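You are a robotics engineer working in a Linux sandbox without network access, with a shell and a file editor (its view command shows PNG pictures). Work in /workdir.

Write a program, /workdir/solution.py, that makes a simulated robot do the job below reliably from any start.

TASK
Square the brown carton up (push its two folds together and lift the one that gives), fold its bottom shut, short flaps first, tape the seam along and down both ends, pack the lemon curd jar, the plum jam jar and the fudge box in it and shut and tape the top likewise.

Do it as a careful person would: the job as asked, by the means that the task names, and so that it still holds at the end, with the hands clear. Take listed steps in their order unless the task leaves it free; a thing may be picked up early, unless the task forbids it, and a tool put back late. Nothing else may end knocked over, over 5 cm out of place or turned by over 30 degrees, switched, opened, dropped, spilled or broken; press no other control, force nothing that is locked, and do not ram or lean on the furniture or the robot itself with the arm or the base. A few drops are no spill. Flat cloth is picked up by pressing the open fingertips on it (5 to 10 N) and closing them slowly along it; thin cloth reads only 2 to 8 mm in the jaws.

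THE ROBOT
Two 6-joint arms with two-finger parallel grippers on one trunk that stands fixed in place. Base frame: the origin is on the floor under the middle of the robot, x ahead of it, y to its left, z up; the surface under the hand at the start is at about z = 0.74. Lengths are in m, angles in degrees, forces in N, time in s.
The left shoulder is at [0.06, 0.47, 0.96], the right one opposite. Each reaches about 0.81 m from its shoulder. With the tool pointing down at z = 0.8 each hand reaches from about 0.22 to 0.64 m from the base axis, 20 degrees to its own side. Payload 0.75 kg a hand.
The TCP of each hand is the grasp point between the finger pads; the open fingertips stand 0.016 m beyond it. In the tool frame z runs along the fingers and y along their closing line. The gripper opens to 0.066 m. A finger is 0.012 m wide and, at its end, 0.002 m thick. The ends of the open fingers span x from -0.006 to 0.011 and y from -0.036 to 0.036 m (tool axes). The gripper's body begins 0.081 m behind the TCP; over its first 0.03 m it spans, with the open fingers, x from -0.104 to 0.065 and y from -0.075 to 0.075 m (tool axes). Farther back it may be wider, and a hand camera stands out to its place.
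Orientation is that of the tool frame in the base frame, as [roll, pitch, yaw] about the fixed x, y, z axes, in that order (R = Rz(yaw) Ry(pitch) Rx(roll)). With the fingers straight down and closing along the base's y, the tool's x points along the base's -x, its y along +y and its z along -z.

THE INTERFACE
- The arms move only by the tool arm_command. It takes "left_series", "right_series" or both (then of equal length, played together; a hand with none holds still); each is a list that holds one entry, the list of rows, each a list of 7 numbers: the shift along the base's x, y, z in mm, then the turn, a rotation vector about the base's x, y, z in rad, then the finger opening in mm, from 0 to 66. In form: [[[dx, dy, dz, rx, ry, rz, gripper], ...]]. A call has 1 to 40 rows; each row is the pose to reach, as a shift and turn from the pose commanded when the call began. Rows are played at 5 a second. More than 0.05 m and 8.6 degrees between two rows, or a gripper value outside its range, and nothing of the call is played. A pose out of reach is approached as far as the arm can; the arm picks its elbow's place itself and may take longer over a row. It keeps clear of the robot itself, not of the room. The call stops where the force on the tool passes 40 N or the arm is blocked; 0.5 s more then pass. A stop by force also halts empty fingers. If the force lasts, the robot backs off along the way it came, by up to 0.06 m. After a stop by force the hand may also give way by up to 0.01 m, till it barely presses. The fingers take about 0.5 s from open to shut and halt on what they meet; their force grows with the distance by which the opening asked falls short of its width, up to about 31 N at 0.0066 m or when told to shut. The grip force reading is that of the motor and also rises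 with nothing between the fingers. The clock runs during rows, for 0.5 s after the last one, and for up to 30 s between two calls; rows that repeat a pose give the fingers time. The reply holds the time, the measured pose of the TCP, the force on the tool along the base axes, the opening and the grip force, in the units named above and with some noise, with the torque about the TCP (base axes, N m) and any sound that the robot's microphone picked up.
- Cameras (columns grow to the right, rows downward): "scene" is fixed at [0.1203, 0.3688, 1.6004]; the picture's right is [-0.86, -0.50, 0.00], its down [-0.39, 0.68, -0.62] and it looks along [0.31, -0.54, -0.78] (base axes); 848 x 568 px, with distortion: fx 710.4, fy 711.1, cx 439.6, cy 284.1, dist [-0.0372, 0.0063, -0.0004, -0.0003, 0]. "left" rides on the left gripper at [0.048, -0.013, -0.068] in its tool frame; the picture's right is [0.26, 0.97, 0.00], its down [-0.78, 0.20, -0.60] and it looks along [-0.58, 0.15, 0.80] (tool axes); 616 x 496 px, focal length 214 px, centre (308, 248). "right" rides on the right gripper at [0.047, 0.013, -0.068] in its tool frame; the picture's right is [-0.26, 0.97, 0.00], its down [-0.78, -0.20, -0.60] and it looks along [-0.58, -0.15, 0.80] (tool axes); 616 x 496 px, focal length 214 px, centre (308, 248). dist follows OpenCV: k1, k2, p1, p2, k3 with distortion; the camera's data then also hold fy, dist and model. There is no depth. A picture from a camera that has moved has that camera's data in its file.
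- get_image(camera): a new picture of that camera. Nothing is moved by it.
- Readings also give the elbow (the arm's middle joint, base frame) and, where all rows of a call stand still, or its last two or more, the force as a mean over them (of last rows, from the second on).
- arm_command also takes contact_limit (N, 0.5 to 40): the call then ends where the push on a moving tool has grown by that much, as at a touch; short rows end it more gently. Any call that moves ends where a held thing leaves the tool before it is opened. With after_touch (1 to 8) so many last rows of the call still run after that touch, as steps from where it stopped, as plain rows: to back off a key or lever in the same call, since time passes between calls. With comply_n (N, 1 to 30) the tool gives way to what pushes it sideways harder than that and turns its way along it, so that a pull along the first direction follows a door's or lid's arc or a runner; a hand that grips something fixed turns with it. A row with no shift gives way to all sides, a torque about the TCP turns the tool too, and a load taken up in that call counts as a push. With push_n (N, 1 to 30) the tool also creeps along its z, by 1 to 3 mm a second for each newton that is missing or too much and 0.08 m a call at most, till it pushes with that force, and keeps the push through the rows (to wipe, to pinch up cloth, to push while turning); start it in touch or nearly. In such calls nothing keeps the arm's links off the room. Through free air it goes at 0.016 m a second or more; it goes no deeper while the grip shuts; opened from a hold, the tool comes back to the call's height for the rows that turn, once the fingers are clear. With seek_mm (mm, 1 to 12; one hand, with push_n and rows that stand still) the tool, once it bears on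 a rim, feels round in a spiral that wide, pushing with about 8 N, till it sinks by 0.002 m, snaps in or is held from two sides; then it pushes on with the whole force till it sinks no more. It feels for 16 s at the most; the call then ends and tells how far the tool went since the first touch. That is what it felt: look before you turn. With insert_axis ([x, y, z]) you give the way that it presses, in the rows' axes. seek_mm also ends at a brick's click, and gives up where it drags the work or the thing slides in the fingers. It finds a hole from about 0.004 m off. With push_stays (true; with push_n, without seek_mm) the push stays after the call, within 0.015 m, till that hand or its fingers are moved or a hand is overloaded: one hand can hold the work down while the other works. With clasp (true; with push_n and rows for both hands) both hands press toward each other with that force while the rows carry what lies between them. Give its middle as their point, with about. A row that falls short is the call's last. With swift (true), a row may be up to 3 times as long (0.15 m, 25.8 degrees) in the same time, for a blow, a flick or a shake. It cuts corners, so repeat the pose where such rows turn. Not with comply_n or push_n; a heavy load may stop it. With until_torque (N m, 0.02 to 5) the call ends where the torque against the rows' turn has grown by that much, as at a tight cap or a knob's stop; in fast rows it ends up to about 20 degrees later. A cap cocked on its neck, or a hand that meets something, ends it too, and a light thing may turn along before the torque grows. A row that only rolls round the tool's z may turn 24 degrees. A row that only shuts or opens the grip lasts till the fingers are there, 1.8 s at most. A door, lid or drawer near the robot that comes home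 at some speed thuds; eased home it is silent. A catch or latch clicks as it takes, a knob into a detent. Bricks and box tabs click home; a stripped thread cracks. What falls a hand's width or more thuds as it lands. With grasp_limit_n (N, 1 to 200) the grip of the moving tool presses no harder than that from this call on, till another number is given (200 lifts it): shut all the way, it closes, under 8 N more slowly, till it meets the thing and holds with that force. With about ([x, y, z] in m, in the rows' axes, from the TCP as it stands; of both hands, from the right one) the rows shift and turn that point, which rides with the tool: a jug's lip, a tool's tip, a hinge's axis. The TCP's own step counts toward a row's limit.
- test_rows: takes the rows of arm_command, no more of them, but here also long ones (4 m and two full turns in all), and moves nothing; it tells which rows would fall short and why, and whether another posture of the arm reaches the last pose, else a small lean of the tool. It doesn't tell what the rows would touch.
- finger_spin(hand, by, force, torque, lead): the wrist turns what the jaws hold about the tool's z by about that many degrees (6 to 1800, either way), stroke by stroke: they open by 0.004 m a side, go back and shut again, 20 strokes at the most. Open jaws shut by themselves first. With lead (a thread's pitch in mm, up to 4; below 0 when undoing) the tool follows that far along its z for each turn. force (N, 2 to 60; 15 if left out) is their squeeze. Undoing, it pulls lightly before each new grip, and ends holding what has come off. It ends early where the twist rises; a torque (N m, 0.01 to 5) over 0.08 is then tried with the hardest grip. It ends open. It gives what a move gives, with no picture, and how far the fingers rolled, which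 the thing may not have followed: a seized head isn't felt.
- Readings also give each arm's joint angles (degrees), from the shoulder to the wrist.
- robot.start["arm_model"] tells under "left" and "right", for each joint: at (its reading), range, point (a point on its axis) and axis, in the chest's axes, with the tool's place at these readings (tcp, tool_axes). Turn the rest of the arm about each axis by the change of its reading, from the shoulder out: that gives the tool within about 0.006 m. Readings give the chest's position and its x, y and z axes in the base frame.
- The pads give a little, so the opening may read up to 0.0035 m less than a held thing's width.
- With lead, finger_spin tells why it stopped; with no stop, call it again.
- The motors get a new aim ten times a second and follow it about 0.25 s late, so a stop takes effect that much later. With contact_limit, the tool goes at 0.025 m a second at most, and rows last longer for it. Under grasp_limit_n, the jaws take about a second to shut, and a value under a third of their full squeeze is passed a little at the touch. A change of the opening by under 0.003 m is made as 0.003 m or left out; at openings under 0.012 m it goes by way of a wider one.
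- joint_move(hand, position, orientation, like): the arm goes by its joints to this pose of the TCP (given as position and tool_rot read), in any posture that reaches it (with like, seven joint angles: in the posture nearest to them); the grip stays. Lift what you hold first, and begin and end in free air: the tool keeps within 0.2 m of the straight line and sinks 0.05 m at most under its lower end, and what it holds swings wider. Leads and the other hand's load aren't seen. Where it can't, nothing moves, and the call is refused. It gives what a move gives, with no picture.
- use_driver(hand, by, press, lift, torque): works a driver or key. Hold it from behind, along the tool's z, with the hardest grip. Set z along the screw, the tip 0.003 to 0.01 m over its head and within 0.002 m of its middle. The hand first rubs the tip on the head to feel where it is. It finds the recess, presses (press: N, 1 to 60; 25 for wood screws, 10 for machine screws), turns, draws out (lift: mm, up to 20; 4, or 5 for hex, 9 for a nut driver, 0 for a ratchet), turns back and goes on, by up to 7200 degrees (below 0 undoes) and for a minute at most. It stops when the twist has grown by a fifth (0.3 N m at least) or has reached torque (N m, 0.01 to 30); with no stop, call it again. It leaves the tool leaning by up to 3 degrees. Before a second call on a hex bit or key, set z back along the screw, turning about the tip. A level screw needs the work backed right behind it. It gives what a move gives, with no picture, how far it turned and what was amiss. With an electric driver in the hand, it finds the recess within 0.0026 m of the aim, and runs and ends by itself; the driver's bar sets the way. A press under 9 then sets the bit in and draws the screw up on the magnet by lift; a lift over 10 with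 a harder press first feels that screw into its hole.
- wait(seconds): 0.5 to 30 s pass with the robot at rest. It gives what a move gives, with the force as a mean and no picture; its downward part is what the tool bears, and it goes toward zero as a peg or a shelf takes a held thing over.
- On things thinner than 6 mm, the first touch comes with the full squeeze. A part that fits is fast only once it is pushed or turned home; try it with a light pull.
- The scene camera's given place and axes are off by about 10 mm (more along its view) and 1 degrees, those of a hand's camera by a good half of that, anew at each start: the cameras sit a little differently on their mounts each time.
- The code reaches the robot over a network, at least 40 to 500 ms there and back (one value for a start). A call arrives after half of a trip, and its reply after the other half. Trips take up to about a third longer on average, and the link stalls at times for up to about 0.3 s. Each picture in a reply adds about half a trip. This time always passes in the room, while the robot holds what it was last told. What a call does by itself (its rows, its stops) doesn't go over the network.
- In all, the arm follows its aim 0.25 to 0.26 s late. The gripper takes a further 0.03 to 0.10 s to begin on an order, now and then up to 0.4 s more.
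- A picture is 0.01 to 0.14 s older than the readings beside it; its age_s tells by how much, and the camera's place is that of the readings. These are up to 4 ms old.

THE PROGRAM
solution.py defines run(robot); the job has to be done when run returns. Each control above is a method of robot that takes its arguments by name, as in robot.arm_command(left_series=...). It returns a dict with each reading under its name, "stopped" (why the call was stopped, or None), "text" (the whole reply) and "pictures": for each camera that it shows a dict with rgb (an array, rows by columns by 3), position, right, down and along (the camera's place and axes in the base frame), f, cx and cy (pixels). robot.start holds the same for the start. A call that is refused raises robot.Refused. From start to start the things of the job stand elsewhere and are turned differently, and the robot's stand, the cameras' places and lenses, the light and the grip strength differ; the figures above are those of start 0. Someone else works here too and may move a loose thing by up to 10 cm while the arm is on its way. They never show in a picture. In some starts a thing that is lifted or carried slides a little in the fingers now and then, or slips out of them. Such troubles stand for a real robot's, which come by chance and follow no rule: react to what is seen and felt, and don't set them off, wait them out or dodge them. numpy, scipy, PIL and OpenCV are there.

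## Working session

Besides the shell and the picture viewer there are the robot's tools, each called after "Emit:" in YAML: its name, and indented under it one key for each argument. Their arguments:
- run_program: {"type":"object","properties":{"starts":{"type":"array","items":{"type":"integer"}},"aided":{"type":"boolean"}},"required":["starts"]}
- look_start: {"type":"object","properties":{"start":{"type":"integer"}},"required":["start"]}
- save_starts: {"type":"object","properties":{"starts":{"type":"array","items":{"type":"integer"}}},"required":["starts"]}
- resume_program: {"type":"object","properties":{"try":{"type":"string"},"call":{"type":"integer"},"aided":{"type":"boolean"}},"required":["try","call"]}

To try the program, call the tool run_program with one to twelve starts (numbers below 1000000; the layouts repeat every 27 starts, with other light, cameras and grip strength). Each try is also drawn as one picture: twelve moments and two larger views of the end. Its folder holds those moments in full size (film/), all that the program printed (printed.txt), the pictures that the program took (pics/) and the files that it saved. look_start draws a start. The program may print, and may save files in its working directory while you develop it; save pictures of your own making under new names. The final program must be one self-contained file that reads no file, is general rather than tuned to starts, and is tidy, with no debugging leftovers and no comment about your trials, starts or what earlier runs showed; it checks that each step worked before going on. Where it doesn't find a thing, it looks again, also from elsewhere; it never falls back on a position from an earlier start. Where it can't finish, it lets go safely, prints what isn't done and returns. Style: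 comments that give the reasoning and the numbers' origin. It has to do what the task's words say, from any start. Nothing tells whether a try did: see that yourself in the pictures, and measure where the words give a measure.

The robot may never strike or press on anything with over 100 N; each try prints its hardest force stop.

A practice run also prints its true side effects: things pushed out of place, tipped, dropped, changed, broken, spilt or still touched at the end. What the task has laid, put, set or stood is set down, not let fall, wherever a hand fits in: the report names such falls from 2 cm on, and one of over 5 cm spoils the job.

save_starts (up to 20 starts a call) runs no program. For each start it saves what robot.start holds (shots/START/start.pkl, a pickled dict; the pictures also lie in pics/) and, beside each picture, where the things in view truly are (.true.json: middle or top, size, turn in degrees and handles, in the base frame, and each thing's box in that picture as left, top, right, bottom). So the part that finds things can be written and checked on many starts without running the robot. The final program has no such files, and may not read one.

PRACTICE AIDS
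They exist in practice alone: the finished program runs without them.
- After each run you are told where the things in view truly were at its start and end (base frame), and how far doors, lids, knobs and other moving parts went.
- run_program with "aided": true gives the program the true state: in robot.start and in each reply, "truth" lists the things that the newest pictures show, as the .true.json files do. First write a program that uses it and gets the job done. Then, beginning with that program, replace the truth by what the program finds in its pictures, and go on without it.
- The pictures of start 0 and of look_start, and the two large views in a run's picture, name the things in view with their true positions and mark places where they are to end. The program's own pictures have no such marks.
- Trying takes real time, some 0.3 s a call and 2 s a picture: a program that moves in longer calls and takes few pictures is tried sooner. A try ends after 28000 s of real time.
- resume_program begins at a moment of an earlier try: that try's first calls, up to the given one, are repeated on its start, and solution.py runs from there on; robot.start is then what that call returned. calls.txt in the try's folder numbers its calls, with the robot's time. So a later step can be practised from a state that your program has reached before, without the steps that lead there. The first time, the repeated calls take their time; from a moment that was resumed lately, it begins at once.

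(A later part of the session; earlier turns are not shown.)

View /workdir/v/m.png

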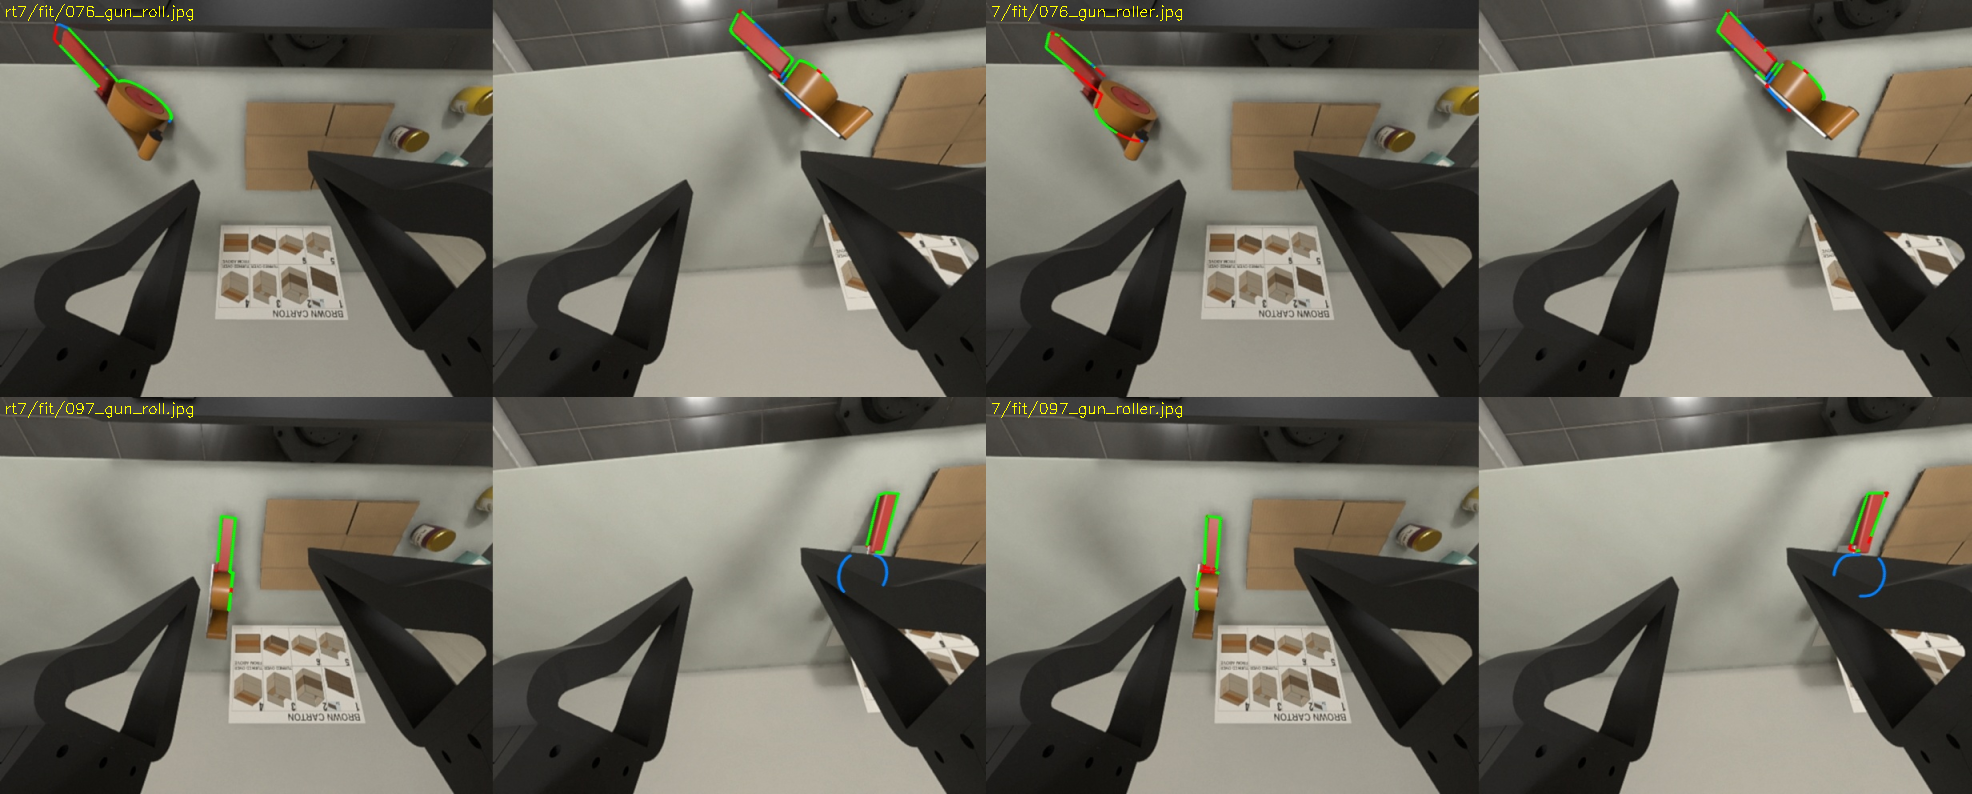

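```bash
cd /workdir; ls; ls src dev; wc -l src/*.py; cat dev/b.sh; cat src/g3_keeper.py
```

```text
__pycache__
dev
pics
runs
shots
solution.py
src
start0
v
dev:
b.sh
base.py
c1.py
c10.py
c11.py
c2.py
c3.py
c4.py
c5.py
c6.py
c7.py
c8.py
c9.py
calls.py
cl.py
dry.py
dry_patch.py
e1.py
e10.py
e11.py
e12.py
e2.py
e3.py
e4.py
e5.py
e6.py
e7.py
e7_straddle.py
e8.py
e9.py
extra.py
extra_lay.py
extra_lay2.py
f1.py
feas.py
fitk.py
g1.py
gfeas.py
gs.py
gv.py
harness.py
lag.py
last.sh
lib0.py
lj1.py
lj2.py
lj3.py
lj4.py
lj5.py
lj6.py
lj7.py
lk.py
lm.py
mk.sh
mock.py
mockr.py
mont.py
mv.py
off.py
old_job.py
pk.py
plan.py
r.sh
s.sh
see.sh
spy.py
sq.py
st88.py
sub.py
t.sh
top.py
tp.py
tr
trace.py
truth_eyes.py
tt.py
vis.py
viz.py
zoom.py

src:
a_head.py
b_arms.py
c_things.py
d_fit.py
e_shapes.py
f_eyes.py
g1_goods.py
g2_former.py
g3_folder.py
g3_keeper.py
g4_taper.py
g5_job.py
    85 src/a_head.py
   277 src/b_arms.py
   110 src/c_things.py
   218 src/d_fit.py
   118 src/e_shapes.py
   271 src/f_eyes.py
   266 src/g1_goods.py
   249 src/g2_former.py
   137 src/g3_folder.py
   161 src/g3_keeper.py
   192 src/g4_taper.py
   105 src/g5_job.py
  2189 total
#!/bin/bash
# b.sh "trace names" [try call] : practice build
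cd /workdir
( cat src/[a-g]*.py dev/spy.py; echo "TRACE=set('$1'.split())"; [ -f dev/extra.py ] && cat dev/extra.py; if [ -n "$2" ]; then echo "RESUME=('$2',$3)"; else echo "RESUME=None"; fi; cat dev/harness.py ) > solution.py
python3 -m py_compile solution.py


class GunKeeper(Worker):
    """Takes the tape gun with the right hand and puts it back, also after it has been dropped."""

    home = None    # where the gun lay before it was first taken

    @property
    def has_gun(self):
        return self.arms.holding["right"] and 15 < self.arms.width("right") < 28

    @staticmethod
    def gun_pose(gun, lean, skew):
        axes = about(Z, gun.yaw + skew)
        return gun.centre + gun.axes @ GUN_GRIP, axes @ frame(X * sind(lean) - Z * cosd(lean), -Y)

    def gun_way(self, gun):
        """How far the tool leans toward the roller, and is turned off the handle's line.

        Lifted, the gun's weight turns it in the pads until it hangs 47 degrees from the fingers.
        So they lean as near to that as the wrist and the camera's mount (40 degrees) allow.
        """
        def score(way):
            pose = self.gun_pose(gun, *way)
            return min(self.arms.comfort("right", pose, raised(pose, 0.04)), 12) + way[0] / 10 - abs(way[1]) / 3
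        return max(itertools.product(range(10, 41, 5), (0, -5, 5, -10, 10)), key=score)

    def over_gun(self, pose, height):
        """A pose above the gun, with the wrist on the same side of straight as for the grip."""
        def tipped(angle):
            return pose[0] + height * Z, about(-pose[1][:, 1], angle) @ pose[1]
        return tipped(max(range(0, 31, 5), key=lambda a: min(self.arms.comfort("right", tipped(a)), 12) - a / 100))

    def fetch_gun(self):
        """Takes the gun by the front of its handle."""
        arms, eyes = self.arms, self.eyes
        arms.swing(right=(*self.over_gun(self.gun_pose(eyes.gun, *self.gun_way(eyes.gun)), 0.15), 56))
        way = self.gun_way(eyes.gun_on_table())
        arms.swing(right=raised(self.gun_pose(eyes.gun, *way), 0.04))
        pose = self.gun_pose(eyes.gun_on_table(), *way)
        arms.settle(right=raised(pose, 0.035))
        arms.shift(0.08, right=-0.035 * Z)
        arms.settle(1, right=pose)
        # A light grip lets the gun turn all the way now, rather than later on the carton.
        arms.grip("right", 15)
        if not self.has_gun:
            raise Trouble("the fingers missed the gun's handle")
        arms.go(0.1, right=raised(pose, 0.04))
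        arms.swing(right=self.over_gun(pose, 0.14))
        arms.grip("right")
        arms.swing(right=self.over_gun(pose, 0.28))
        hanging = about(Y, -47) @ np.diag([1, -1, -1])
        eyes.gun_grip = hanging @ -GUN_GRIP + 0.01 * X, hanging
        eyes.gun_in_hand()

    def return_gun(self):
        """Lays the gun down where it was: the roller first, then the handle."""
        arms, eyes = self.arms, self.eyes
        pose = self.gun_pose(self.home, *self.gun_way(self.home))
        arms.error["right"] = 0 * Z, np.eye(3)
        arms.swing(right=swung("right", arms.aim("right"), yaw_of(pose[0] - shoulder("right"))))
        arms.swing(right=self.over_gun(pose, 0.28))
        arms.swing(right=raised(pose, 0.04))
        arms.set_down("right", 0.04)
        arms.release("right", 50)
        eyes.gun = self.home
        arms.shift(0.1, right=0.046 * Z)
        arms.swing(right=self.over_gun(pose, 0.15))
        eyes.gun_on_table()

    def take_fallen(self, grip, way, rest, force):
        """Takes the gun as `grip(gun, side, lean)` has it, with the closing line to either side and
        the fingers leaning toward the roller, to bring it into a rest in the middle of the arm's
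        reach. Returns the poses that lead there, which `way` gives for the same arguments."""
        arms, eyes = self.arms, self.eyes
        away = unit(level(self.home.centre - shoulder("right")))
        places = [Gun(shoulder("right") + 0.42 * away, yaw_of(away) + skew, rest) for skew in (0, -20, 20)]
        others = [Thing(eyes.carton.centre, eyes.carton.yaw, (LENGTH, WIDTH, 2 * CLEAR)), *eyes.goods.values()]

        def score(choice):
            there, side, lean = choice
            pose = grip(eyes.gun, side, lean)
            margin = arms.comfort("right", pose, raised(pose, 0.05), *way(there, side, lean))
            return min(margin, 12) + 2000 * min(clearance(pose, others), 0.01) - abs(lean) / 10
        there, *how = max(itertools.product(places, (1, -1), range(-45, 46, 5)), key=score)
        arms.swing(right=(*drawn_in("right", raised(grip(eyes.gun, *how), 0.12)), 66))
        pose = grip(eyes.gun_on_table(), *how)
        arms.go(0.1, right=raised(pose, 0.05))
        arms.settle(right=raised(pose, 0.05))
        arms.shift(0.08, right=-0.05 * Z)
        arms.settle(1, right=pose)
        arms.grip("right", force)
        if arms.width("right") < 15:
            raise Trouble("the fingers missed the fallen gun")
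        return way(there, *how)

    def lay_flat(self):
        """Carries a gun that stands on edge by the top of its roll, and tips it onto its plate."""
        arms = self.arms

        def grip(gun, side, lean):
            top = gun.centre + gun.axes @ (*ROLL, -0.002) + 0.035 * Z
            return top, frame(gun.u * sind(lean) - Z * cosd(lean), side * gun.n)

        def way(gun, *how):
            """It is stood beside the place, toward which the open fingers then push it over."""
            (p, R), aside = grip(gun, *how), 0.075 * gun.axes[:, 2]
            return [(p + shift, R) for shift in (aside + 0.1 * Z, aside + 0.02 * Z, aside + 0.015 * Z, 0.015 * Z)]
        above, low, *push = self.take_fallen(grip, way, self.eyes.gun.rest, 200)
        arms.rise(above[0][2], ["right"])
        arms.swing(right=above)
        arms.go(0.1, right=low)
        arms.set_down("right", 0.02)
        arms.release("right")
        arms.go(0.04, right=push)

    def turn_round(self):
        """Lets the gun hang from the end of its handle, where it turns freely in a light grip.
        Stood on its roller, it can then be laid down to any side."""
        arms, end = self.arms, np.array([-0.128, GUN_GRIP[1], 0])
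        length = ROLLER[0] + ROLLER_RADIUS - end[0]

        def grip(gun, side, lean):
            return gun.centre + gun.axes @ end, frame(gun.u * sind(lean) - Z * cosd(lean), side * gun.axes[:, 1])

        def way(gun, side, _):
            """An arc about the roller's edge. The fingers' lean swings the gun to the right side."""
            poses = {angle: grip(gun, side, 30 - angle / 4) for angle in range(0, 91, 10)}
            arc = [(p + (length * (1 - sind(angle)) + GUN[2] / 2 * cosd(angle)) * gun.u
                    + (length * cosd(angle) - GUN[2] / 2 * (1 - sind(angle))) * Z, R) for angle, (p, R) in poses.items()]
            return [raised(arc[0], 0.08), *arc]
        above, *arc = self.take_fallen(grip, way, "plate", 15)
        arms.rise(above[0][2], ["right"])
        arms.swing(right=above)
        arms.go(0.08, right=arc[:-1])
        arms.go(0.05, right=raised(arc[-1], 0.02))
        arms.set_down("right", 0.02)

    def restore_gun(self):
        """Brings a gun that has been dropped or moved back to its place. Laid down, it comes to
        rest up to 0.025 m and 12 degrees off; that much is let be."""
        arms, eyes = self.arms, self.eyes
        for _ in range(4):
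            gun = eyes.gun
            if gun.rest == "plate":
                if np.linalg.norm(gun.centre - self.home.centre) < 0.035 and abs(gun.turn_from(self.home)) < 20:
                    return
                if arms.comfort("right", self.gun_pose(gun, *self.gun_way(gun))) > 6:
                    self.fetch_gun()
                    self.return_gun()
                    return
            try:
                if gun.rest in ("plate", "hub"):
                    self.turn_round()
                else:
                    self.lay_flat()
            finally:
                arms.release("right")
            arms.rise(0.92, ["right"])
            eyes.look_for_gun()
        raise Trouble("the gun does not come to lie on its plate")
```

```bash
cd /workdir; cat dev/extra.py; cat src/a_head.py
```

```text
def _gt():
    t=_T(_truth(),'red tape gun'); return t and (t['centre'],t['yaw'],t['tilt'])
def _w(s):
    A,E,T=s.arms,s.eyes,s.taper
    E.survey(); T.home=E.gun; T.top=BOTTOM_UP; A.swing(left=REST['left'])
    rng=np.random.default_rng(int(abs(E.gun.centre[0])*1e6))
    print('HOME',T.home.values)
    for k in range(5):
      try:
        T.fetch_gun()
        pose=T.gun_pose(T.home,*T.gun_way(T.home))
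        a=A.aim('right'); box=E.carton; E.carton=Carton(WORK_PLACE,WORK_YAW); b=swung('right',T.rolling(0.06,0.05,10,aside=-0.12),rng.uniform(-15,5)); E.carton=box
        f=rng.uniform(0,1); q=inverse('right',*a)*(1-f)+inverse('right',*b)*f; p,R=forward('right',q)
        A.swing(right=(level(p,max(p[2],1.0)),R)); A.shift(right=-rng.uniform(0,0.08)*Z)
        A.release('right'); A.rise(1.05,['right'])
        E.look_for_gun(); print('DROPPED f %.2f'%f,E.gun.rest,np.round(E.gun.values,3),_gt())
        T.restore_gun(); print('RESTORED',np.round(E.gun.values,3),_gt(),A.reading['time'])
      except Trouble as e:
        print('Trouble:',e,_gt())
        try: T.put_gun_away(); E.look_for_gun(); T.restore_gun(); print('RESTORED later',_gt())
        except Trouble as e: print('Trouble: again',e,_gt()); return
Job.work=_w
"""Square up a flat carton, tape its bottom, pack three goods, and tape its top.

The order of work:
  1. The goods wait on the free table beyond the tape gun, so that both hands have room.
  2. The flat carton is slid to where both arms reach its folds, and squared up.
  3. It is stood bottom up; the bottom is shut, short flaps first, and taped.
  4. It is turned over and packed; the top is shut and taped, and the gun is put back.

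Lengths are in m, angles in degrees, forces in N and finger openings in mm. A pose is
(position, rotation matrix). For the carton, u runs along its length and n = Z x u.
"""
import contextlib
import copy
import itertools
import re

import cv2
import numpy as np
from numpy.lib.stride_tricks import sliding_window_view
from scipy.spatial.transform import Rotation

X, Y, Z = np.eye(3)
TABLE = 0.74
SIDE = {"left": 1, "right": -1}


class Trouble(Exception):
    """A step did not work out. Whoever catches this looks again and retries, or gives up."""


# ---------------------------------------------------------------- geometry

def cosd(angle):
    return np.cos(np.radians(angle))


def sind(angle):
    return np.sin(np.radians(angle))


def unit(v):
    return np.asarray(v, float) / np.linalg.norm(v)


def heading(yaw):
    return np.array([cosd(yaw), sind(yaw), 0.0])


def yaw_of(v):
    return np.degrees(np.arctan2(v[1], v[0]))


def wrap(angle, period=360):
    return (angle + period / 2) % period - period / 2


def level(p, z=0.0):
    return np.array([p[0], p[1], z])


def from_vector(v):
    return cv2.Rodrigues(np.array(v, float))[0]


def to_vector(R):
    return Rotation.from_matrix(R).as_rotvec()


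def about(axis, angle):
    return from_vector(unit(axis) * np.radians(angle))


def frame(z, y):
    """The tool's rotation with the fingers along z and closing as near to y as they can."""
    z = unit(z)
    y = unit(y - z * (y @ z))
    return np.column_stack([np.cross(y, z), y, z])


def slanted(ahead, dip, camera_up):
    """Fingers side by side that point along `ahead` and dip below it by an angle."""
    z = ahead * cosd(dip) - Z * sind(dip)
    return frame(z, np.cross(ahead, Z) * (1 if camera_up else -1))
```

```bash
cd /workdir; cat src/b_arms.py src/c_things.py
```

```text
# ---------------------------------------------------------------- the arms

# The links, from robot.start["arm_model"]. The third joint does not exist on these arms.
UPPER_ARM, FOREARM, HAND = np.array([0.06, 0, 0.3]), 0.3, 0.1997
JOINTS = [0, 1, 3, 4, 5, 6]
LOW, HIGH = np.array([[-175, -104, 2, -175, -105, -175], [175, 70, 178, 175, 126, 175]])
# Joint stiffness in N m/rad, from how far the readings trail the command under known loads.
STIFFNESS = np.array([68, 140, 250, 40, 55, 5.0])
SAG = 0.007    # how far an empty hand hangs below its command
# Points on the fingertips' ends, in tool axes: their middle, their rubber pad, and their edge
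# on the side away from the camera, which is slippery.
TIP, PAD, EDGE = np.array([[0.0025, 0, 0.016], [0, 0, 0.016], [-0.006, 0, 0.016]])
# The pads' ends grip card only while the fingers lean between -12 and 20 degrees off its normal.
GRIPPING = 6


def shoulder(hand):
    return np.array([0.06, 0.47 * SIDE[hand], 0.96])


def forward(hand, q):
    mirror = -SIDE[hand]
    waist = about(Z, mirror * q[0])
    forearm = waist @ about(Y, q[1] + q[3])
    R = forearm @ about(Z, mirror * q[4]) @ about(Y, q[5]) @ about(Z, mirror * q[6])
    elbow = shoulder(hand) + waist @ about(Y, q[1]) @ UPPER_ARM
    return elbow + FOREARM * forearm[:, 2] + HAND * R[:, 2], R


def inverse(hand, p, R):
    """The joint angles for a pose, with the elbow up and the wrist bent forward."""
    w = p - HAND * R[:, 2] - shoulder(hand)
    upper = np.linalg.norm(UPPER_ARM)
    bend = (w @ w - upper ** 2 - FOREARM ** 2) / (2 * upper * FOREARM)
    if abs(bend) > 1:
        raise Trouble(f"the {hand} hand cannot reach {np.round(p, 2)}")
    elbow, offset = np.degrees(np.arccos(bend)), yaw_of(UPPER_ARM[[2, 0]])
    lift = (yaw_of([w[2], np.hypot(w[0], w[1])]) - offset
            - yaw_of([upper + FOREARM * bend, FOREARM * sind(elbow)]))
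    W = (about(Z, yaw_of(w)) @ about(Y, lift + elbow + offset)).T @ R
    mirror = -SIDE[hand]
    return np.array([mirror * yaw_of(w), lift, 0, elbow + offset, mirror * yaw_of(W[:, 2]),
                     np.degrees(np.arccos(np.clip(W[2, 2], -1, 1))),
                     mirror * yaw_of([-W[2, 0], W[2, 1]])])


def jacobian(hand, p, R):
    """The shift and turn of the tool for a degree of each joint."""
    q = inverse(hand, p, R)
    nudged = [forward(hand, q + 0.01 * np.eye(7)[joint]) for joint in JOINTS]
    return np.array([np.r_[p1 - p, to_vector(R1 @ R.T)] for p1, R1 in nudged]).T / 0.01


def loaded(hand, p, R, force, moment=(0, 0, 0)):
    """The pose to command so that the soft joints push with this force when the tool is at p."""
    q, torque = inverse(hand, p, R), np.degrees(np.r_[force, moment] @ jacobian(hand, p, R))
    q[JOINTS] += np.degrees(torque / STIFFNESS)
    return forward(hand, q)


def touching(hand, point, R, tip, force=(0, 0, 0)):
    """The pose that puts a point of the fingers on `point`, pushing with a force."""
    return loaded(hand, point - R @ tip, R, np.array(force, float))


def raised(pose, height):
    return pose[0] + height * Z, pose[1]


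def swung(hand, pose, yaw):
    """The pose turned with the arm's waist, until the arm points at this yaw."""
    turn = about(Z, yaw - yaw_of(pose[0] - HAND * pose[1][:, 2] - shoulder(hand)))
    return shoulder(hand) + turn @ (pose[0] - shoulder(hand)), turn @ pose[1]


def drawn_in(hand, pose):
    """The pose, moved level toward the shoulder and with the wrist less bent, if that is needed
    to have it within easy reach."""
    wrist = pose[0] - HAND * pose[1][:, 2] - shoulder(hand)
    excess = np.linalg.norm(wrist[:2]) - np.sqrt(0.59 ** 2 - wrist[2] ** 2)
    q = inverse(hand, pose[0] - max(0, excess) * unit(level(wrist)), pose[1])
    q[5] = min(q[5], HIGH[4] - 8)
    return forward(hand, q)


def together(steps):
    """A list of {hand: pose} as {hand: list of poses}."""
    return {hand: [step[hand] for step in steps] for hand in steps[0]}


class Arms:
    """Moves the hands to poses in the room.

    The hands truly lie some millimetres and degrees from where they are read. Most of that is
    a constant offset of each joint, which the pictures reveal bit by bit; `error` is the rest,
    as last seen or felt. Every command makes up for both.
    """

    def __init__(self, robot):
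        self.robot = robot
        self.reading = robot.start
        self.command = {hand: self.read(hand) for hand in SIDE}
        self.opening = {hand: min(66, self.width(hand)) for hand in SIDE}
        self.offsets = {hand: np.zeros(7) for hand in SIDE}
        self.error = {hand: (np.zeros(3), np.eye(3)) for hand in SIDE}
        self.holding = dict.fromkeys(SIDE, 0)    # the force that each hand was told to grip with
        self.adrift = set()    # the hands whose command is known only roughly, after a stop
        self.sounds = []

    def read(self, hand):
        angles = self.reading[hand + "_tool_rot"]
        return (np.array(self.reading[hand + "_position"], float),
                Rotation.from_euler("xyz", angles, degrees=True).as_matrix())

    def width(self, hand):
        return 1000 * self.reading[hand + "_gripper_width"]

    def by_offsets(self, hand, pose):
        return forward(hand, inverse(hand, *pose) + self.offsets[hand])

    def in_room(self, hand, pose):
        (shift, turn), (p, R) = self.error[hand], self.by_offsets(hand, pose)
        return p + shift, turn @ R

    def as_read(self, hand, pose):
        shift, turn = self.error[hand]
        return forward(hand, inverse(hand, pose[0] - shift, turn.T @ pose[1]) - self.offsets[hand])

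    def comfort(self, hand, *poses):
        """The least margin of these poses, up to 30: in degrees from the joints' limits and from
        the straight wrist, where the arm stalls, and in steps of 2 mm from the arm's full stretch
        (0.606 m from shoulder to wrist). A margin of 10 is enough to work with."""
        margins = [30]
        for p, R, *_ in poses:
            margins.append((0.605 - np.linalg.norm(p - HAND * R[:, 2] - shoulder(hand))) / 0.002)
            if margins[-1] > 0:
                q = (inverse(hand, p, R) - self.offsets[hand])[JOINTS]
                margins += [q[4] - 8, *np.minimum(q - LOW, HIGH - q)]
        return min(margins)

    def correct(self, hand, miss):
        """Takes note that the hand truly is this far from where it was reckoned to be."""
        shift, turn = self.error[hand]
        self.error[hand] = shift + miss, turn

    def pose(self, hand):
        """Where the hand has got to."""
        return self.in_room(hand, self.read(hand))

    def point(self, hand, tip):
        """Where a point of the hand, given in tool axes, has got to."""
        p, R = self.pose(hand)
        return p + R @ tip

    def aim(self, hand):
        """Where the hand was last told to go."""
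        return self.in_room(hand, self.command[hand])

    def go(self, speed=0.2, turn=40, hold=0, **ways):
        """Moves the named hands in straight lines through poses, which may have the finger
        opening as a third entry. `hold` repeats the last row, to give the fingers time."""
        ways = {hand: way if isinstance(way, list) else [way] for hand, way in ways.items()}
        rows = {hand: [(*self.command[hand], self.opening[hand])] for hand in ways}
        for i in range(max(map(len, ways.values()))):
            legs = {}
            for hand, way in ways.items():
                goal, (p0, R0, opening) = way[min(i, len(way) - 1)], rows[hand][-1]
                p1, R1 = self.as_read(hand, goal)
                legs[hand] = p0, R0, p1 - p0, to_vector(R1 @ R0.T), (*goal, opening)[2]
            seconds = max(max(np.linalg.norm(leg[2]) / speed,
                              np.degrees(np.linalg.norm(leg[3])) / turn) for leg in legs.values())
            count = max(1, int(np.ceil(5 * seconds - 1e-6)))
            for hand, (p0, R0, shift, spin, opening) in legs.items():
                rows[hand] += [(p0 + f * shift, from_vector(f * spin) @ R0, opening)
                               for f in np.arange(1, count + 1) / count]
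        rows = {hand: way[1:] + way[-1:] * hold for hand, way in rows.items()}
        for first in range(0, max(map(len, rows.values())), 40):
            self.play({hand: way[first:first + 40] for hand, way in rows.items()})

    def play(self, rows, **series):
        for hand, way in rows.items():
            p0, R0 = self.command[hand]
            series[hand + "_series"] = [[np.r_[1000 * (p - p0), to_vector(R @ R0.T), opening].tolist()
                                         for p, R, opening in way]]
        try:
            self.reading = self.robot.arm_command(**series)
        except self.robot.Refused as refusal:
            raise Trouble(f"a move was refused: {refusal}")
        for hand, way in rows.items():
            self.command[hand], self.opening[hand] = way[-1][:2], way[-1][2]
        text = self.reading["text"]
        for line in text.splitlines():
            if line.startswith("heard:"):
                self.sounds += line[6:].replace(",", " ").split()
        stop = self.reading["stopped"]
        if stop or "out of reach" in text:
            # The robot then takes the measured poses as the commanded ones.
            self.command, self.adrift = {hand: self.read(hand) for hand in SIDE}, set(SIDE)
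            if not stop or "left the tool" not in stop or any(self.holding.values()):
                raise Trouble(stop or "a pose was out of reach")
            # Only a flap has got away from between the fingers, as it should.
            done = int(re.search(r"row (\d+)", stop)[1])
            self.play({hand: way[done:] or way[-1:] for hand, way in rows.items()})

    def regain(self, hand):
        """Rows count from the robot's own command, and a stop leaves that up to 0.013 m from the
        pose that is read. A joint move names its pose outright, which makes the command known."""
        p, R = raised(self.command[hand], SAG)
        with contextlib.suppress(self.robot.Refused):
            self.reading = self.robot.joint_move(
                hand=hand, position=p.tolist(), like=self.reading[hand + "_joint angles"],
                orientation=Rotation.from_matrix(R).as_euler("xyz", degrees=True).tolist())
            if not self.reading["stopped"]:
                self.adrift.remove(hand)

    def swing(self, **goals):
        """Moves through free air joint by joint, which keeps clear of the straight wrist and
        of the joints' limits. The tool never dips below the lower end of its way."""
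        for hand in sorted(self.adrift.intersection(goals)):
            self.regain(hand)
        ends = {hand: (inverse(hand, *self.aim(hand)), inverse(hand, *goal[:2]))
                for hand, goal in goals.items()}
        count = int(max(np.abs(q1 - q0).max() for q0, q1 in ends.values()) / 12) + 1
        ways = {}
        for hand, (q0, q1) in ends.items():
            floor = min(self.aim(hand)[0][2], goals[hand][0][2])
            poses = [forward(hand, q0 + (q1 - q0) * (i + 1) / count) for i in range(count)]
            ways[hand] = [(level(p, max(p[2], floor)), R, *goals[hand][2:]) for p, R in poses]
        self.go(speed=0.245, turn=42.5, **ways)

    def settle(self, rounds=2, **goals):
        """Takes out what friction and weight leave between the command and the hand."""
        for _ in range(rounds):
            miss = {hand: goal[0] - self.pose(hand)[0] for hand, goal in goals.items()}
            if max(np.linalg.norm(m) for m in miss.values()) < 0.002:
                break
            self.go(speed=0.05, **{hand: (self.aim(hand)[0] + miss[hand], *goal[1:])
                                   for hand, goal in goals.items()})

    def shift(self, speed=0.15, **shifts):
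        if shifts:
            self.go(speed, **{hand: (self.aim(hand)[0] + shift, self.aim(hand)[1])
                              for hand, shift in shifts.items()})

    def rise(self, height, hands=SIDE):
        """Lifts the hands that are below this height up to it: straight, as far as they reach."""
        ways = {}
        for hand in hands:
            p, R = self.aim(hand)
            if p[2] < height - 0.005:
                ways[hand] = [drawn_in(hand, (level(p, z), R)) for z in np.linspace(p[2], height, 4)[1:]]
        if ways:
            self.go(0.15, **ways)

    def set_down(self, hand, height):
        """Lowers what a hand holds by about this height, until the hand no longer follows. Then it
        takes the press off, or the fingers would strike the table as they open."""
        self.shift(0.05, **{hand: (0.004 - height) * Z})
        for _ in range(4):
            before = self.pose(hand)[0][2]
            self.shift(0.04, **{hand: -0.006 * Z})
            if before - self.pose(hand)[0][2] < 0.003:
                break
        self.go(0.05, **{hand: (level(self.aim(hand)[0], self.pose(hand)[0][2]), self.aim(hand)[1])})

    def grip(self, hand, force=200):
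        """Shuts the fingers, with no more than this force."""
        self.play({hand: [(*self.command[hand], 0)] * 3}, grasp_limit_n=force)
        self.holding[hand] = force

    def release(self, hand, opening=66):
        force, self.holding[hand] = self.holding[hand], 0
        self.play({hand: [(*self.command[hand], opening)] * 3})
        if 0 < force < 200:    # the limit is lifted only once the fingers are off the thing
            self.play({hand: [(*self.command[hand], opening)]}, grasp_limit_n=200)


# ---------------------------------------------------------------- the things

# The carton, from hinge to hinge, and the height of its upper long hinges when it stands on its
# top flaps or on its taped bottom. The short flaps hinge one thickness of card lower.
LENGTH, WIDTH, WALL, FLAP, CARD = 0.21, 0.15, 0.096, 0.076, 0.0035
SLOTS = 0.001, 0.006    # how much narrower than their walls the long and the short flaps are
BOTTOM_UP, UPRIGHT = 0.9125, 0.837
SHORT_MOMENT, LONG_MOMENT = 0.14, 0.22    # N m to fold a flap, from the wrists' readings
# For each good: where the TCP sets it down in the carton, along and across, how far the tool is
# tipped, and how far it is then slid toward the near end.
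PACKING = {"fudge box": (-0.046, 0, 26, 0),
           "first jar": (0.014, 0.034, 0, 0.026), "second jar": (0.014, -0.034, 0, 0.026)}
JAR, FUDGE, GUN = (0.053, 0.053, 0.064), (0.09, 0.05, 0.035), (0.307, 0.125, 0.058)
LYING_JAR = JAR[::-1]    # a jar that has fallen over; its x runs toward the lid
SIZES = {"fudge box": [FUDGE], "first jar": [JAR, LYING_JAR], "second jar": [JAR, LYING_JAR]}
FUDGE_GRIP = 10    # N: the card box bears about 25 N, less than the fingers' full squeeze
# The gun's axes: x from handle to roller, z up as it lies on the table, from its middle.
GUN_GRIP, ROLLER = np.array([-0.05, -0.0174, -0.004]), np.array([0.141, -0.05, 0])
ROLL, ROLLER_RADIUS, TAPE = (0.0305, 0.009), 0.0125, 0.048
# What the gun can rest on: its side plate, as at the start, or once it has been dropped also its
# hub, or on edge its roll or its roller. For each, how it is turned and the height of its middle.
GUN_RESTS = {"plate": (np.eye(3), 0.029), "hub": (about(X, 180), 0.027),
             "roll": (about(Y, -20) @ about(X, -90), 0.052),
             "roller": (about(Y, -6) @ about(X, 90), 0.046)}
GUN_WEIGHT, PAD_STIFFNESS = 5, 14    # N, and N m/rad with which the pads resist its twisting


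class Thing:
    """A rigid thing: where its middle is and how it is turned."""

    def __init__(self, centre, axes, size=(0, 0, 0)):
        self.size = size
        self.move_to(centre, axes)

    def move_to(self, centre, axes):
        """`axes` is a rotation matrix, or the yaw of a thing that is level."""
        self.centre = np.array(centre, float)
        self.axes = about(Z, axes) if np.isscalar(axes) else axes
        self.yaw = yaw_of(self.axes[:, 0])
        self.u, self.n = heading(self.yaw), heading(self.yaw + 90)
        self.values = *self.centre[:2], self.yaw

    @property
    def lying(self):
        return self.size == LYING_JAR

    def turn_from(self, other):
        return wrap(self.yaw - other.yaw)

    def toward(self, goal, share):
        """The thing part of the way to a goal."""
        return Thing(self.centre + share * (goal.centre - self.centre), self.yaw + share * goal.turn_from(self))

    def carry(self, before, pose):
        """Where a pose goes when it rides along from the thing `before` to this one."""
        turn = self.axes @ about(Y, 90 * (self.lying - before.lying)) @ before.axes.T
        return self.centre + turn @ (pose[0] - before.centre), turn @ pose[1]


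class Good(Thing):
    @property
    def round(self):
        return self.size == JAR

    @property
    def width(self):
        return self.size[1]

    @property
    def top(self):
        return self.centre[2] + self.size[2] / 2

    @property
    def packed(self):
        return self.top - self.size[2] > TABLE + CARD

    def closing_yaws(self):
        return range(0, 180, 15) if self.round else [self.yaw + 90]

    def grip_height(self, tilt):
        """Near its top, so that the hand stays high in the carton; a lying jar just over its axis."""
        return self.centre[2] + 0.003 if self.lying else self.top - 0.008 - 0.00015 * abs(tilt)

    def turn_from(self, other):
        return 0 if self.round else wrap(self.yaw - other.yaw, 180)


class Gun(Thing):
    def __init__(self, place, yaw, rest="plate"):
        turn, height = GUN_RESTS[rest]
        super().__init__(level(place, TABLE + height), about(Z, yaw) @ turn, GUN)
        self.rest = rest


class Carton(Thing):
    """Its centre is on the table, under the middle of its four walls."""

    state, angle, flaps = "flat", 2, (0, 0, 0, 0)

    def expect(self, state, centre, yaw):
        """Takes note of what a step should have done; the next look tells whether it did."""
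        self.state = state
        self.move_to(centre, yaw)

    def distance(self, place):
        """How far a place on the table is from the flat blank."""
        local = self.axes.T @ (level(place) - level(self.centre))
        return np.linalg.norm(np.maximum(np.abs(local) - ((LENGTH + WIDTH) / 2, WALL / 2 + FLAP, 0), 0))
```

```bash
cd /workdir; cat src/g4_taper.py src/g5_job.py
```

```text
class Taper(Folder, GunKeeper):
    """Works the tape gun with the right hand while the left one keeps the flaps down. The roller's
    place is given along the seam, from its middle, and by its height above the carton's top."""

    WALL = (LENGTH + CARD) / 2 + ROLLER_RADIUS    # how far along the roller is on an end wall
    top = lead = lean = 0

    def rolling(self, along, height, lean, push=0.0, press=0.0, aside=0.0):
        """The pose that has the roller's axis at a place in the seam's plane and the handle
        leaning toward the robot, with the gun's weight and a force at the roller made up for."""
        box, (offset, turn) = self.eyes.carton, self.eyes.gun_grip
        roller = level(box.centre, self.top + height) + along * box.u + aside * box.n
        ahead = box.u * sind(lean) - Z * cosd(lean)
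        axes = np.column_stack([ahead, np.cross(-box.n, ahead), -box.n])
        centre = roller - axes @ ROLLER
        R = axes @ turn.T
        p, force = centre - R @ offset, push * box.u - press * Z
        moment = np.cross(roller - p, force) + np.cross(centre - p, GUN_WEIGHT * Z)
        R = from_vector(box.n * (moment @ box.n) / PAD_STIFFNESS) @ R
        return loaded("right", p, R, force + GUN_WEIGHT * Z, moment)

    def roller(self):
        """Where the roller's axis is: along the seam, aside of it and above it."""
        box, (offset, turn), (p, R) = self.eyes.carton, self.eyes.gun_grip, self.arms.pose("right")
        return box.axes.T @ (p + R @ (offset + turn @ ROLLER) - level(box.centre, self.top))

    def roll(self, along, height, lean, push=0.0, press=0.0):
        """One step. The joints' friction leaves the roller up to 0.008 m off, now this way and now
        that; only what it strays aside beyond half of that is steered against."""
        self.lean = lean
        self.arms.go(0.04, right=self.rolling(along, height, lean, push, press, self.lead))
        aside = self.roller()[1]
        self.lead = np.clip(self.lead - 0.6 * (aside - np.clip(aside, -0.002, 0.002)), -0.01, 0.01)
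        return self.roller()

    @property
    def holds_seam(self):
        return np.linalg.norm(self.arms.pose("left")[0] - self.on_seam(self.top, 0, 0)[0]) < 0.03

    def hold_seam(self):
        """Brings the left fingertips onto the seam, from wherever they are."""
        arms = self.arms
        if not self.holds_seam:
            arms.rise(self.top + 0.07, ["left"])
            arms.swing(left=self.on_seam(self.top, 0.06, 0))
        arms.go(0.08, left=self.on_seam(self.top))

    def bring_gun(self):
        """Brings the roller before the left camera, to see where it truly is."""
        arms, eyes = self.arms, self.eyes
        eyes.box(eyes.carton.state, "left")
        # The gun is turned to its work out on the right, where it meets nothing.
        beside = self.rolling(0.06, 0.05, 10, aside=-0.12)
        arms.swing(right=swung("right", beside, -10))
        arms.swing(right=beside)
        eyes.gun_in_hand()
        self.lead, self.lean = 0, 10
        arms.go(0.1, right=self.rolling(0.04, 0.05, 10))
        for height in (0.03, 0.022, 0.016):
            self.roll(0.025, height, 10)
            miss = eyes.roller()
            if miss is not None:
                return arms.correct("right", miss)
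        raise Trouble("the gun's roller is not to be seen")

    def start_strip(self):
        """Up the far wall and onto the top, as far as the left hand allows. Tape is laid from
        about 3 N on; the forces here have room for what the joints' friction takes of them."""
        self.roll(self.WALL + 0.02, 0.03, 10)
        self.roll(self.WALL + 0.016, -0.058, 10)
        self.roll(self.WALL, -0.058, 10, -2)
        self.arms.sounds.clear()
        for height in (-0.05, -0.03, -0.012):
            wall = self.roll(self.WALL, height, 10, -5)[0]
        if "rip" not in self.arms.sounds:
            raise Trouble("the tape does not take on the far wall")
        # Pushed on like that, the roller would leap 0.04 m along the top. So the push is taken
        # off as soon as the wall gives way, and the roller is lifted round the edge.
        for height in np.arange(-0.004, 0.03, 0.004):
            along, _, reached = self.roll(self.WALL, height, 10, -5)
            if reached > (0 if along < wall - 0.003 else ROLLER_RADIUS):
                break
        for height in height + np.arange(0.008, 0.035, 0.005):
            if self.roll(self.WALL - 0.006, height, 10, -1.5)[2] > ROLLER_RADIUS + 0.003:
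                break
        for along in np.arange(0.092, 0.06, -0.006):
            if self.roll(along, height, 10)[0] < 0.094:
                break
        for along, lean in ((along - 0.004, 12), (0.065, 18), (0.04, 25)):
            if self.roll(along, ROLLER_RADIUS, lean, 0, 7)[2] < 0.003:
                raise Trouble("the roller has not come onto the carton's top")

    def finish_strip(self):
        """On along the seam and down the near wall, where the tape is cut."""
        arms, top = self.arms, self.top
        # The tape now holds the flaps, so the left hand can get off the seam.
        arms.go(0.08, left=[self.on_seam(top, 0.02, 0), self.across(top, 0.02, 0.02, 28),
                            self.across(top, 0.02, 0, 28, press=14)])
        # Leaning by 54 degrees, the gun's side plate clears the edge till the roller is 0.06 m down.
        for along, lean in ((0.01, 32), (-0.02, 38), (-0.05, 44), (-0.075, 49), (-0.09, 52)):
            rolled = self.roll(along, ROLLER_RADIUS, lean, 0, 7)[2]
        if all(self.roll(along, ROLLER_RADIUS, 54, 0, 5.5)[2] > rolled - 0.004
               for along in np.arange(-0.105, -0.15, -0.006)):
            raise Trouble("the roller does not come to the carton's near edge")
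        # It drops off the edge, and has to be well below that before it is pushed onto the wall.
        for height in np.arange(-0.02, -0.05, -0.007):
            reached = self.roll(-self.WALL - 0.006, height, 54)[2]
            if reached < -0.008:
                break
        for height in np.linspace(height - 0.004, height - reached - 0.05, 4):
            if self.roll(-self.WALL, height, 54, 5)[0] > 0.04 - self.WALL:
                raise Trouble("the roller has missed the near wall")
        # Tipping the gun toward the wall brings the blade onto the tape.
        arms.sounds.clear()
        for lean in (42, 36, 30, 24):
            self.roll(-self.WALL, height + 0.012, lean, 3)
            if "snap" in arms.sounds:
                break

    def lift_gun(self):
        """Takes the roller off the carton, from wherever it is, and out to the right."""
        arms = self.arms
        along, aside, height = self.roller()
        if aside > -0.08:
            if height < 0.005 and abs(along) > 0.08:
                along = np.sign(along) * (self.WALL + 0.04)
                arms.go(0.08, right=self.rolling(along, height, self.lean))
            arms.go(0.08, right=self.rolling(along, 0.08, self.lean))
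            arms.go(0.12, right=self.rolling(np.clip(along, -0.05, 0.06), 0.12, min(self.lean, 30), aside=-0.2))

    def put_gun_away(self):
        """Also after a trouble: the gun may be anywhere on its way, or out of the fingers."""
        arms = self.arms
        if self.has_gun and arms.pose("right")[0][2] > 0.83:
            try:
                self.lift_gun()
            except Trouble:    # the gun hangs 0.2 m below the hand
                arms.rise(CLEAR + 0.2, ["right"])
            self.return_gun()
        elif self.has_gun:
            arms.set_down("right", arms.pose("right")[0][2] - self.home.centre[2])
        arms.error["right"] = 0 * Z, np.eye(3)
        arms.release("right", 56)
        arms.rise(0.9, ["right"])

    def lay_strip(self):
        """One strip: up the far wall, along the seam and down the near wall. The left hand stays
        on the flaps through any trouble, since they would spring open."""
        for tries_left in range(3, -1, -1):
            try:
                self.hold_seam()
                self.restore_gun()
                self.fetch_gun()
                self.bring_gun()
                self.start_strip()
                self.finish_strip()
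                break
            except Trouble as trouble:
                if not tries_left:
                    raise
                print("Once more, since", trouble)
                self.put_gun_away()
                self.eyes.look_for_gun()
        self.lift_gun()
        self.arms.go(left=[self.across(self.top, 0.02, 0.04, 28), self.across(self.top, -0.05, 0.13, 30)])
        self.return_gun()

    def strip_whole(self):
        """Looks at the carton from both ends: is there tape all along the seam and down them?"""
        arms, eyes, box = self.arms, self.eyes, self.eyes.carton
        over = level(box.centre, self.top + 0.08)
        poses = {"left": (over - 0.18 * box.u, slanted(box.u, 75, False)),
                 "right": (over + 0.2 * box.u - 0.1 * box.n,
                           frame(box.n - 1.2 * box.u - Z, -box.n - 0.8 * box.u))}
        arms.swing(**{hand: (*drawn_in(hand, pose), 66) for hand, pose in poses.items()})
        eyes.box(box.state, "left", "right", steady=False)
        return eyes.strip(self.top).min() > 0.3

    def tape(self, top):
        """Lays a strip, and up to two more over it while it is not seen to be whole. Flaps that
        are shut without the left hand on them may have theirs from before a trouble."""
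        self.top, self.home = top + 0.002, self.home or self.eyes.gun
        for _ in range(3):
            if not self.holds_seam:
                if self.strip_whole():
                    return True
                self.arms.rise(1.04)
                self.eyes.look_for_gun()
            self.lay_strip()
        return self.strip_whole()


class Job:
    """Takes the step that the carton's state calls for, until it is packed and taped. After a
    trouble it lets go, looks over the table, and goes on from the state that it then sees."""

    def __init__(self, robot):
        self.arms = arms = Arms(robot)
        self.eyes = eyes = Eyes(arms)
        self.packer, self.former, self.taper = Packer(arms, eyes), Former(arms, eyes), Taper(arms, eyes)
        self.openings = itertools.cycle((11, 9, 14))    # a blank that stays flat is pushed higher or lower
        self.taped = {}    # for each seam that has been taped, whether its strip was seen to be whole
        self.done = False

    def open_carton(self):
        self.packer.clear_goods()
        self.eyes.look_for_gun()
        self.former.slide_flat()
        self.former.square_up(next(self.openings))

    def close_bottom(self):
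        self.former.turn_to_work_place()
        self.taper.shut_long_flaps()

    def tape_bottom(self):
        if "bottom" not in self.taped:
            self.taped["bottom"] = self.taper.tape(BOTTOM_UP)
        self.taper.restore_gun()
        self.former.stand_on_end()

    def pack_and_close(self):
        self.packer.clear_goods()
        for name in PACKING:
            if not self.eyes.goods[name].packed:
                self.packer.pack(name)
        self.taper.shut_top()

    def tape_top(self):
        if "top" not in self.taped:
            self.taped["top"] = self.taper.tape(UPRIGHT)
        self.taper.restore_gun()
        self.done = True

    def steps(self):
        """For each state of the carton, in their order: the next step and what it is for."""
        former, taper = self.former, self.taper
        return {"flat": (self.open_carton, "square the carton up"),
                "lying": (former.stand_bottom_up, "shut its bottom"),
                "bottom up": (taper.crease_bottom, "shut its bottom"),
                "creased": (self.close_bottom, "shut its bottom"),
                "bottom ajar": (taper.shut_long_flaps, "shut its bottom"),
                "bottom shut": (self.tape_bottom, "tape its bottom and turn it over"),
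                "on end": (former.stand_upright, "pack it"),
                "upright": (taper.spread_long_flaps, "pack it"),
                "spread": (self.pack_and_close, "pack it"),
                "half shut": (taper.shut_top, "shut its top"),
                "top ajar": (taper.shut_long_flaps, "shut its top"),
                "top shut": (self.tape_top, "tape its top")}

    def let_go(self):
        """Sets down what the hands hold, and draws them back and up."""
        arms = self.arms
        self.packer.put_back()
        if self.taper.has_gun:
            self.taper.put_gun_away()
        for hand in SIDE:
            if arms.holding[hand]:
                arms.release(hand)
        with contextlib.suppress(Trouble):    # a hand that cannot go back goes straight up
            arms.shift(0.08, **{hand: -0.04 * arms.aim(hand)[1][:, 2] for hand in SIDE if arms.aim(hand)[0][2] < CLEAR})
        arms.rise(CLEAR + 0.04)

    def work(self):
        eyes, state = self.eyes, "flat"
        for troubles in range(10):
            try:
                if troubles:
                    self.let_go()
                if eyes.surveyed:
                    eyes.look_over(state, eyes.carton.state)
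                else:
                    eyes.survey()
                while not self.done:
                    state = eyes.carton.state
                    self.steps()[state][0]()
                break
            except Trouble as trouble:
                print("Trouble:", trouble)
        with contextlib.suppress(Trouble):
            self.let_go()
            self.arms.swing(**REST)
        self.report(state)

    def report(self, state):
        if "top" not in self.taped:
            rest = itertools.dropwhile(lambda step: step[0] != state, self.steps().items())
            print("Not done:", ", ".join(dict.fromkeys(aim for _, (_, aim) in rest)))
        elif not self.done:
            print("Not done: put the gun back")
        for seam, whole in self.taped.items():
            print(f"The {seam} is taped" + ("." if whole else ", but its strip is not seen to be whole."))


def run(robot):
    Job(robot).work()
```

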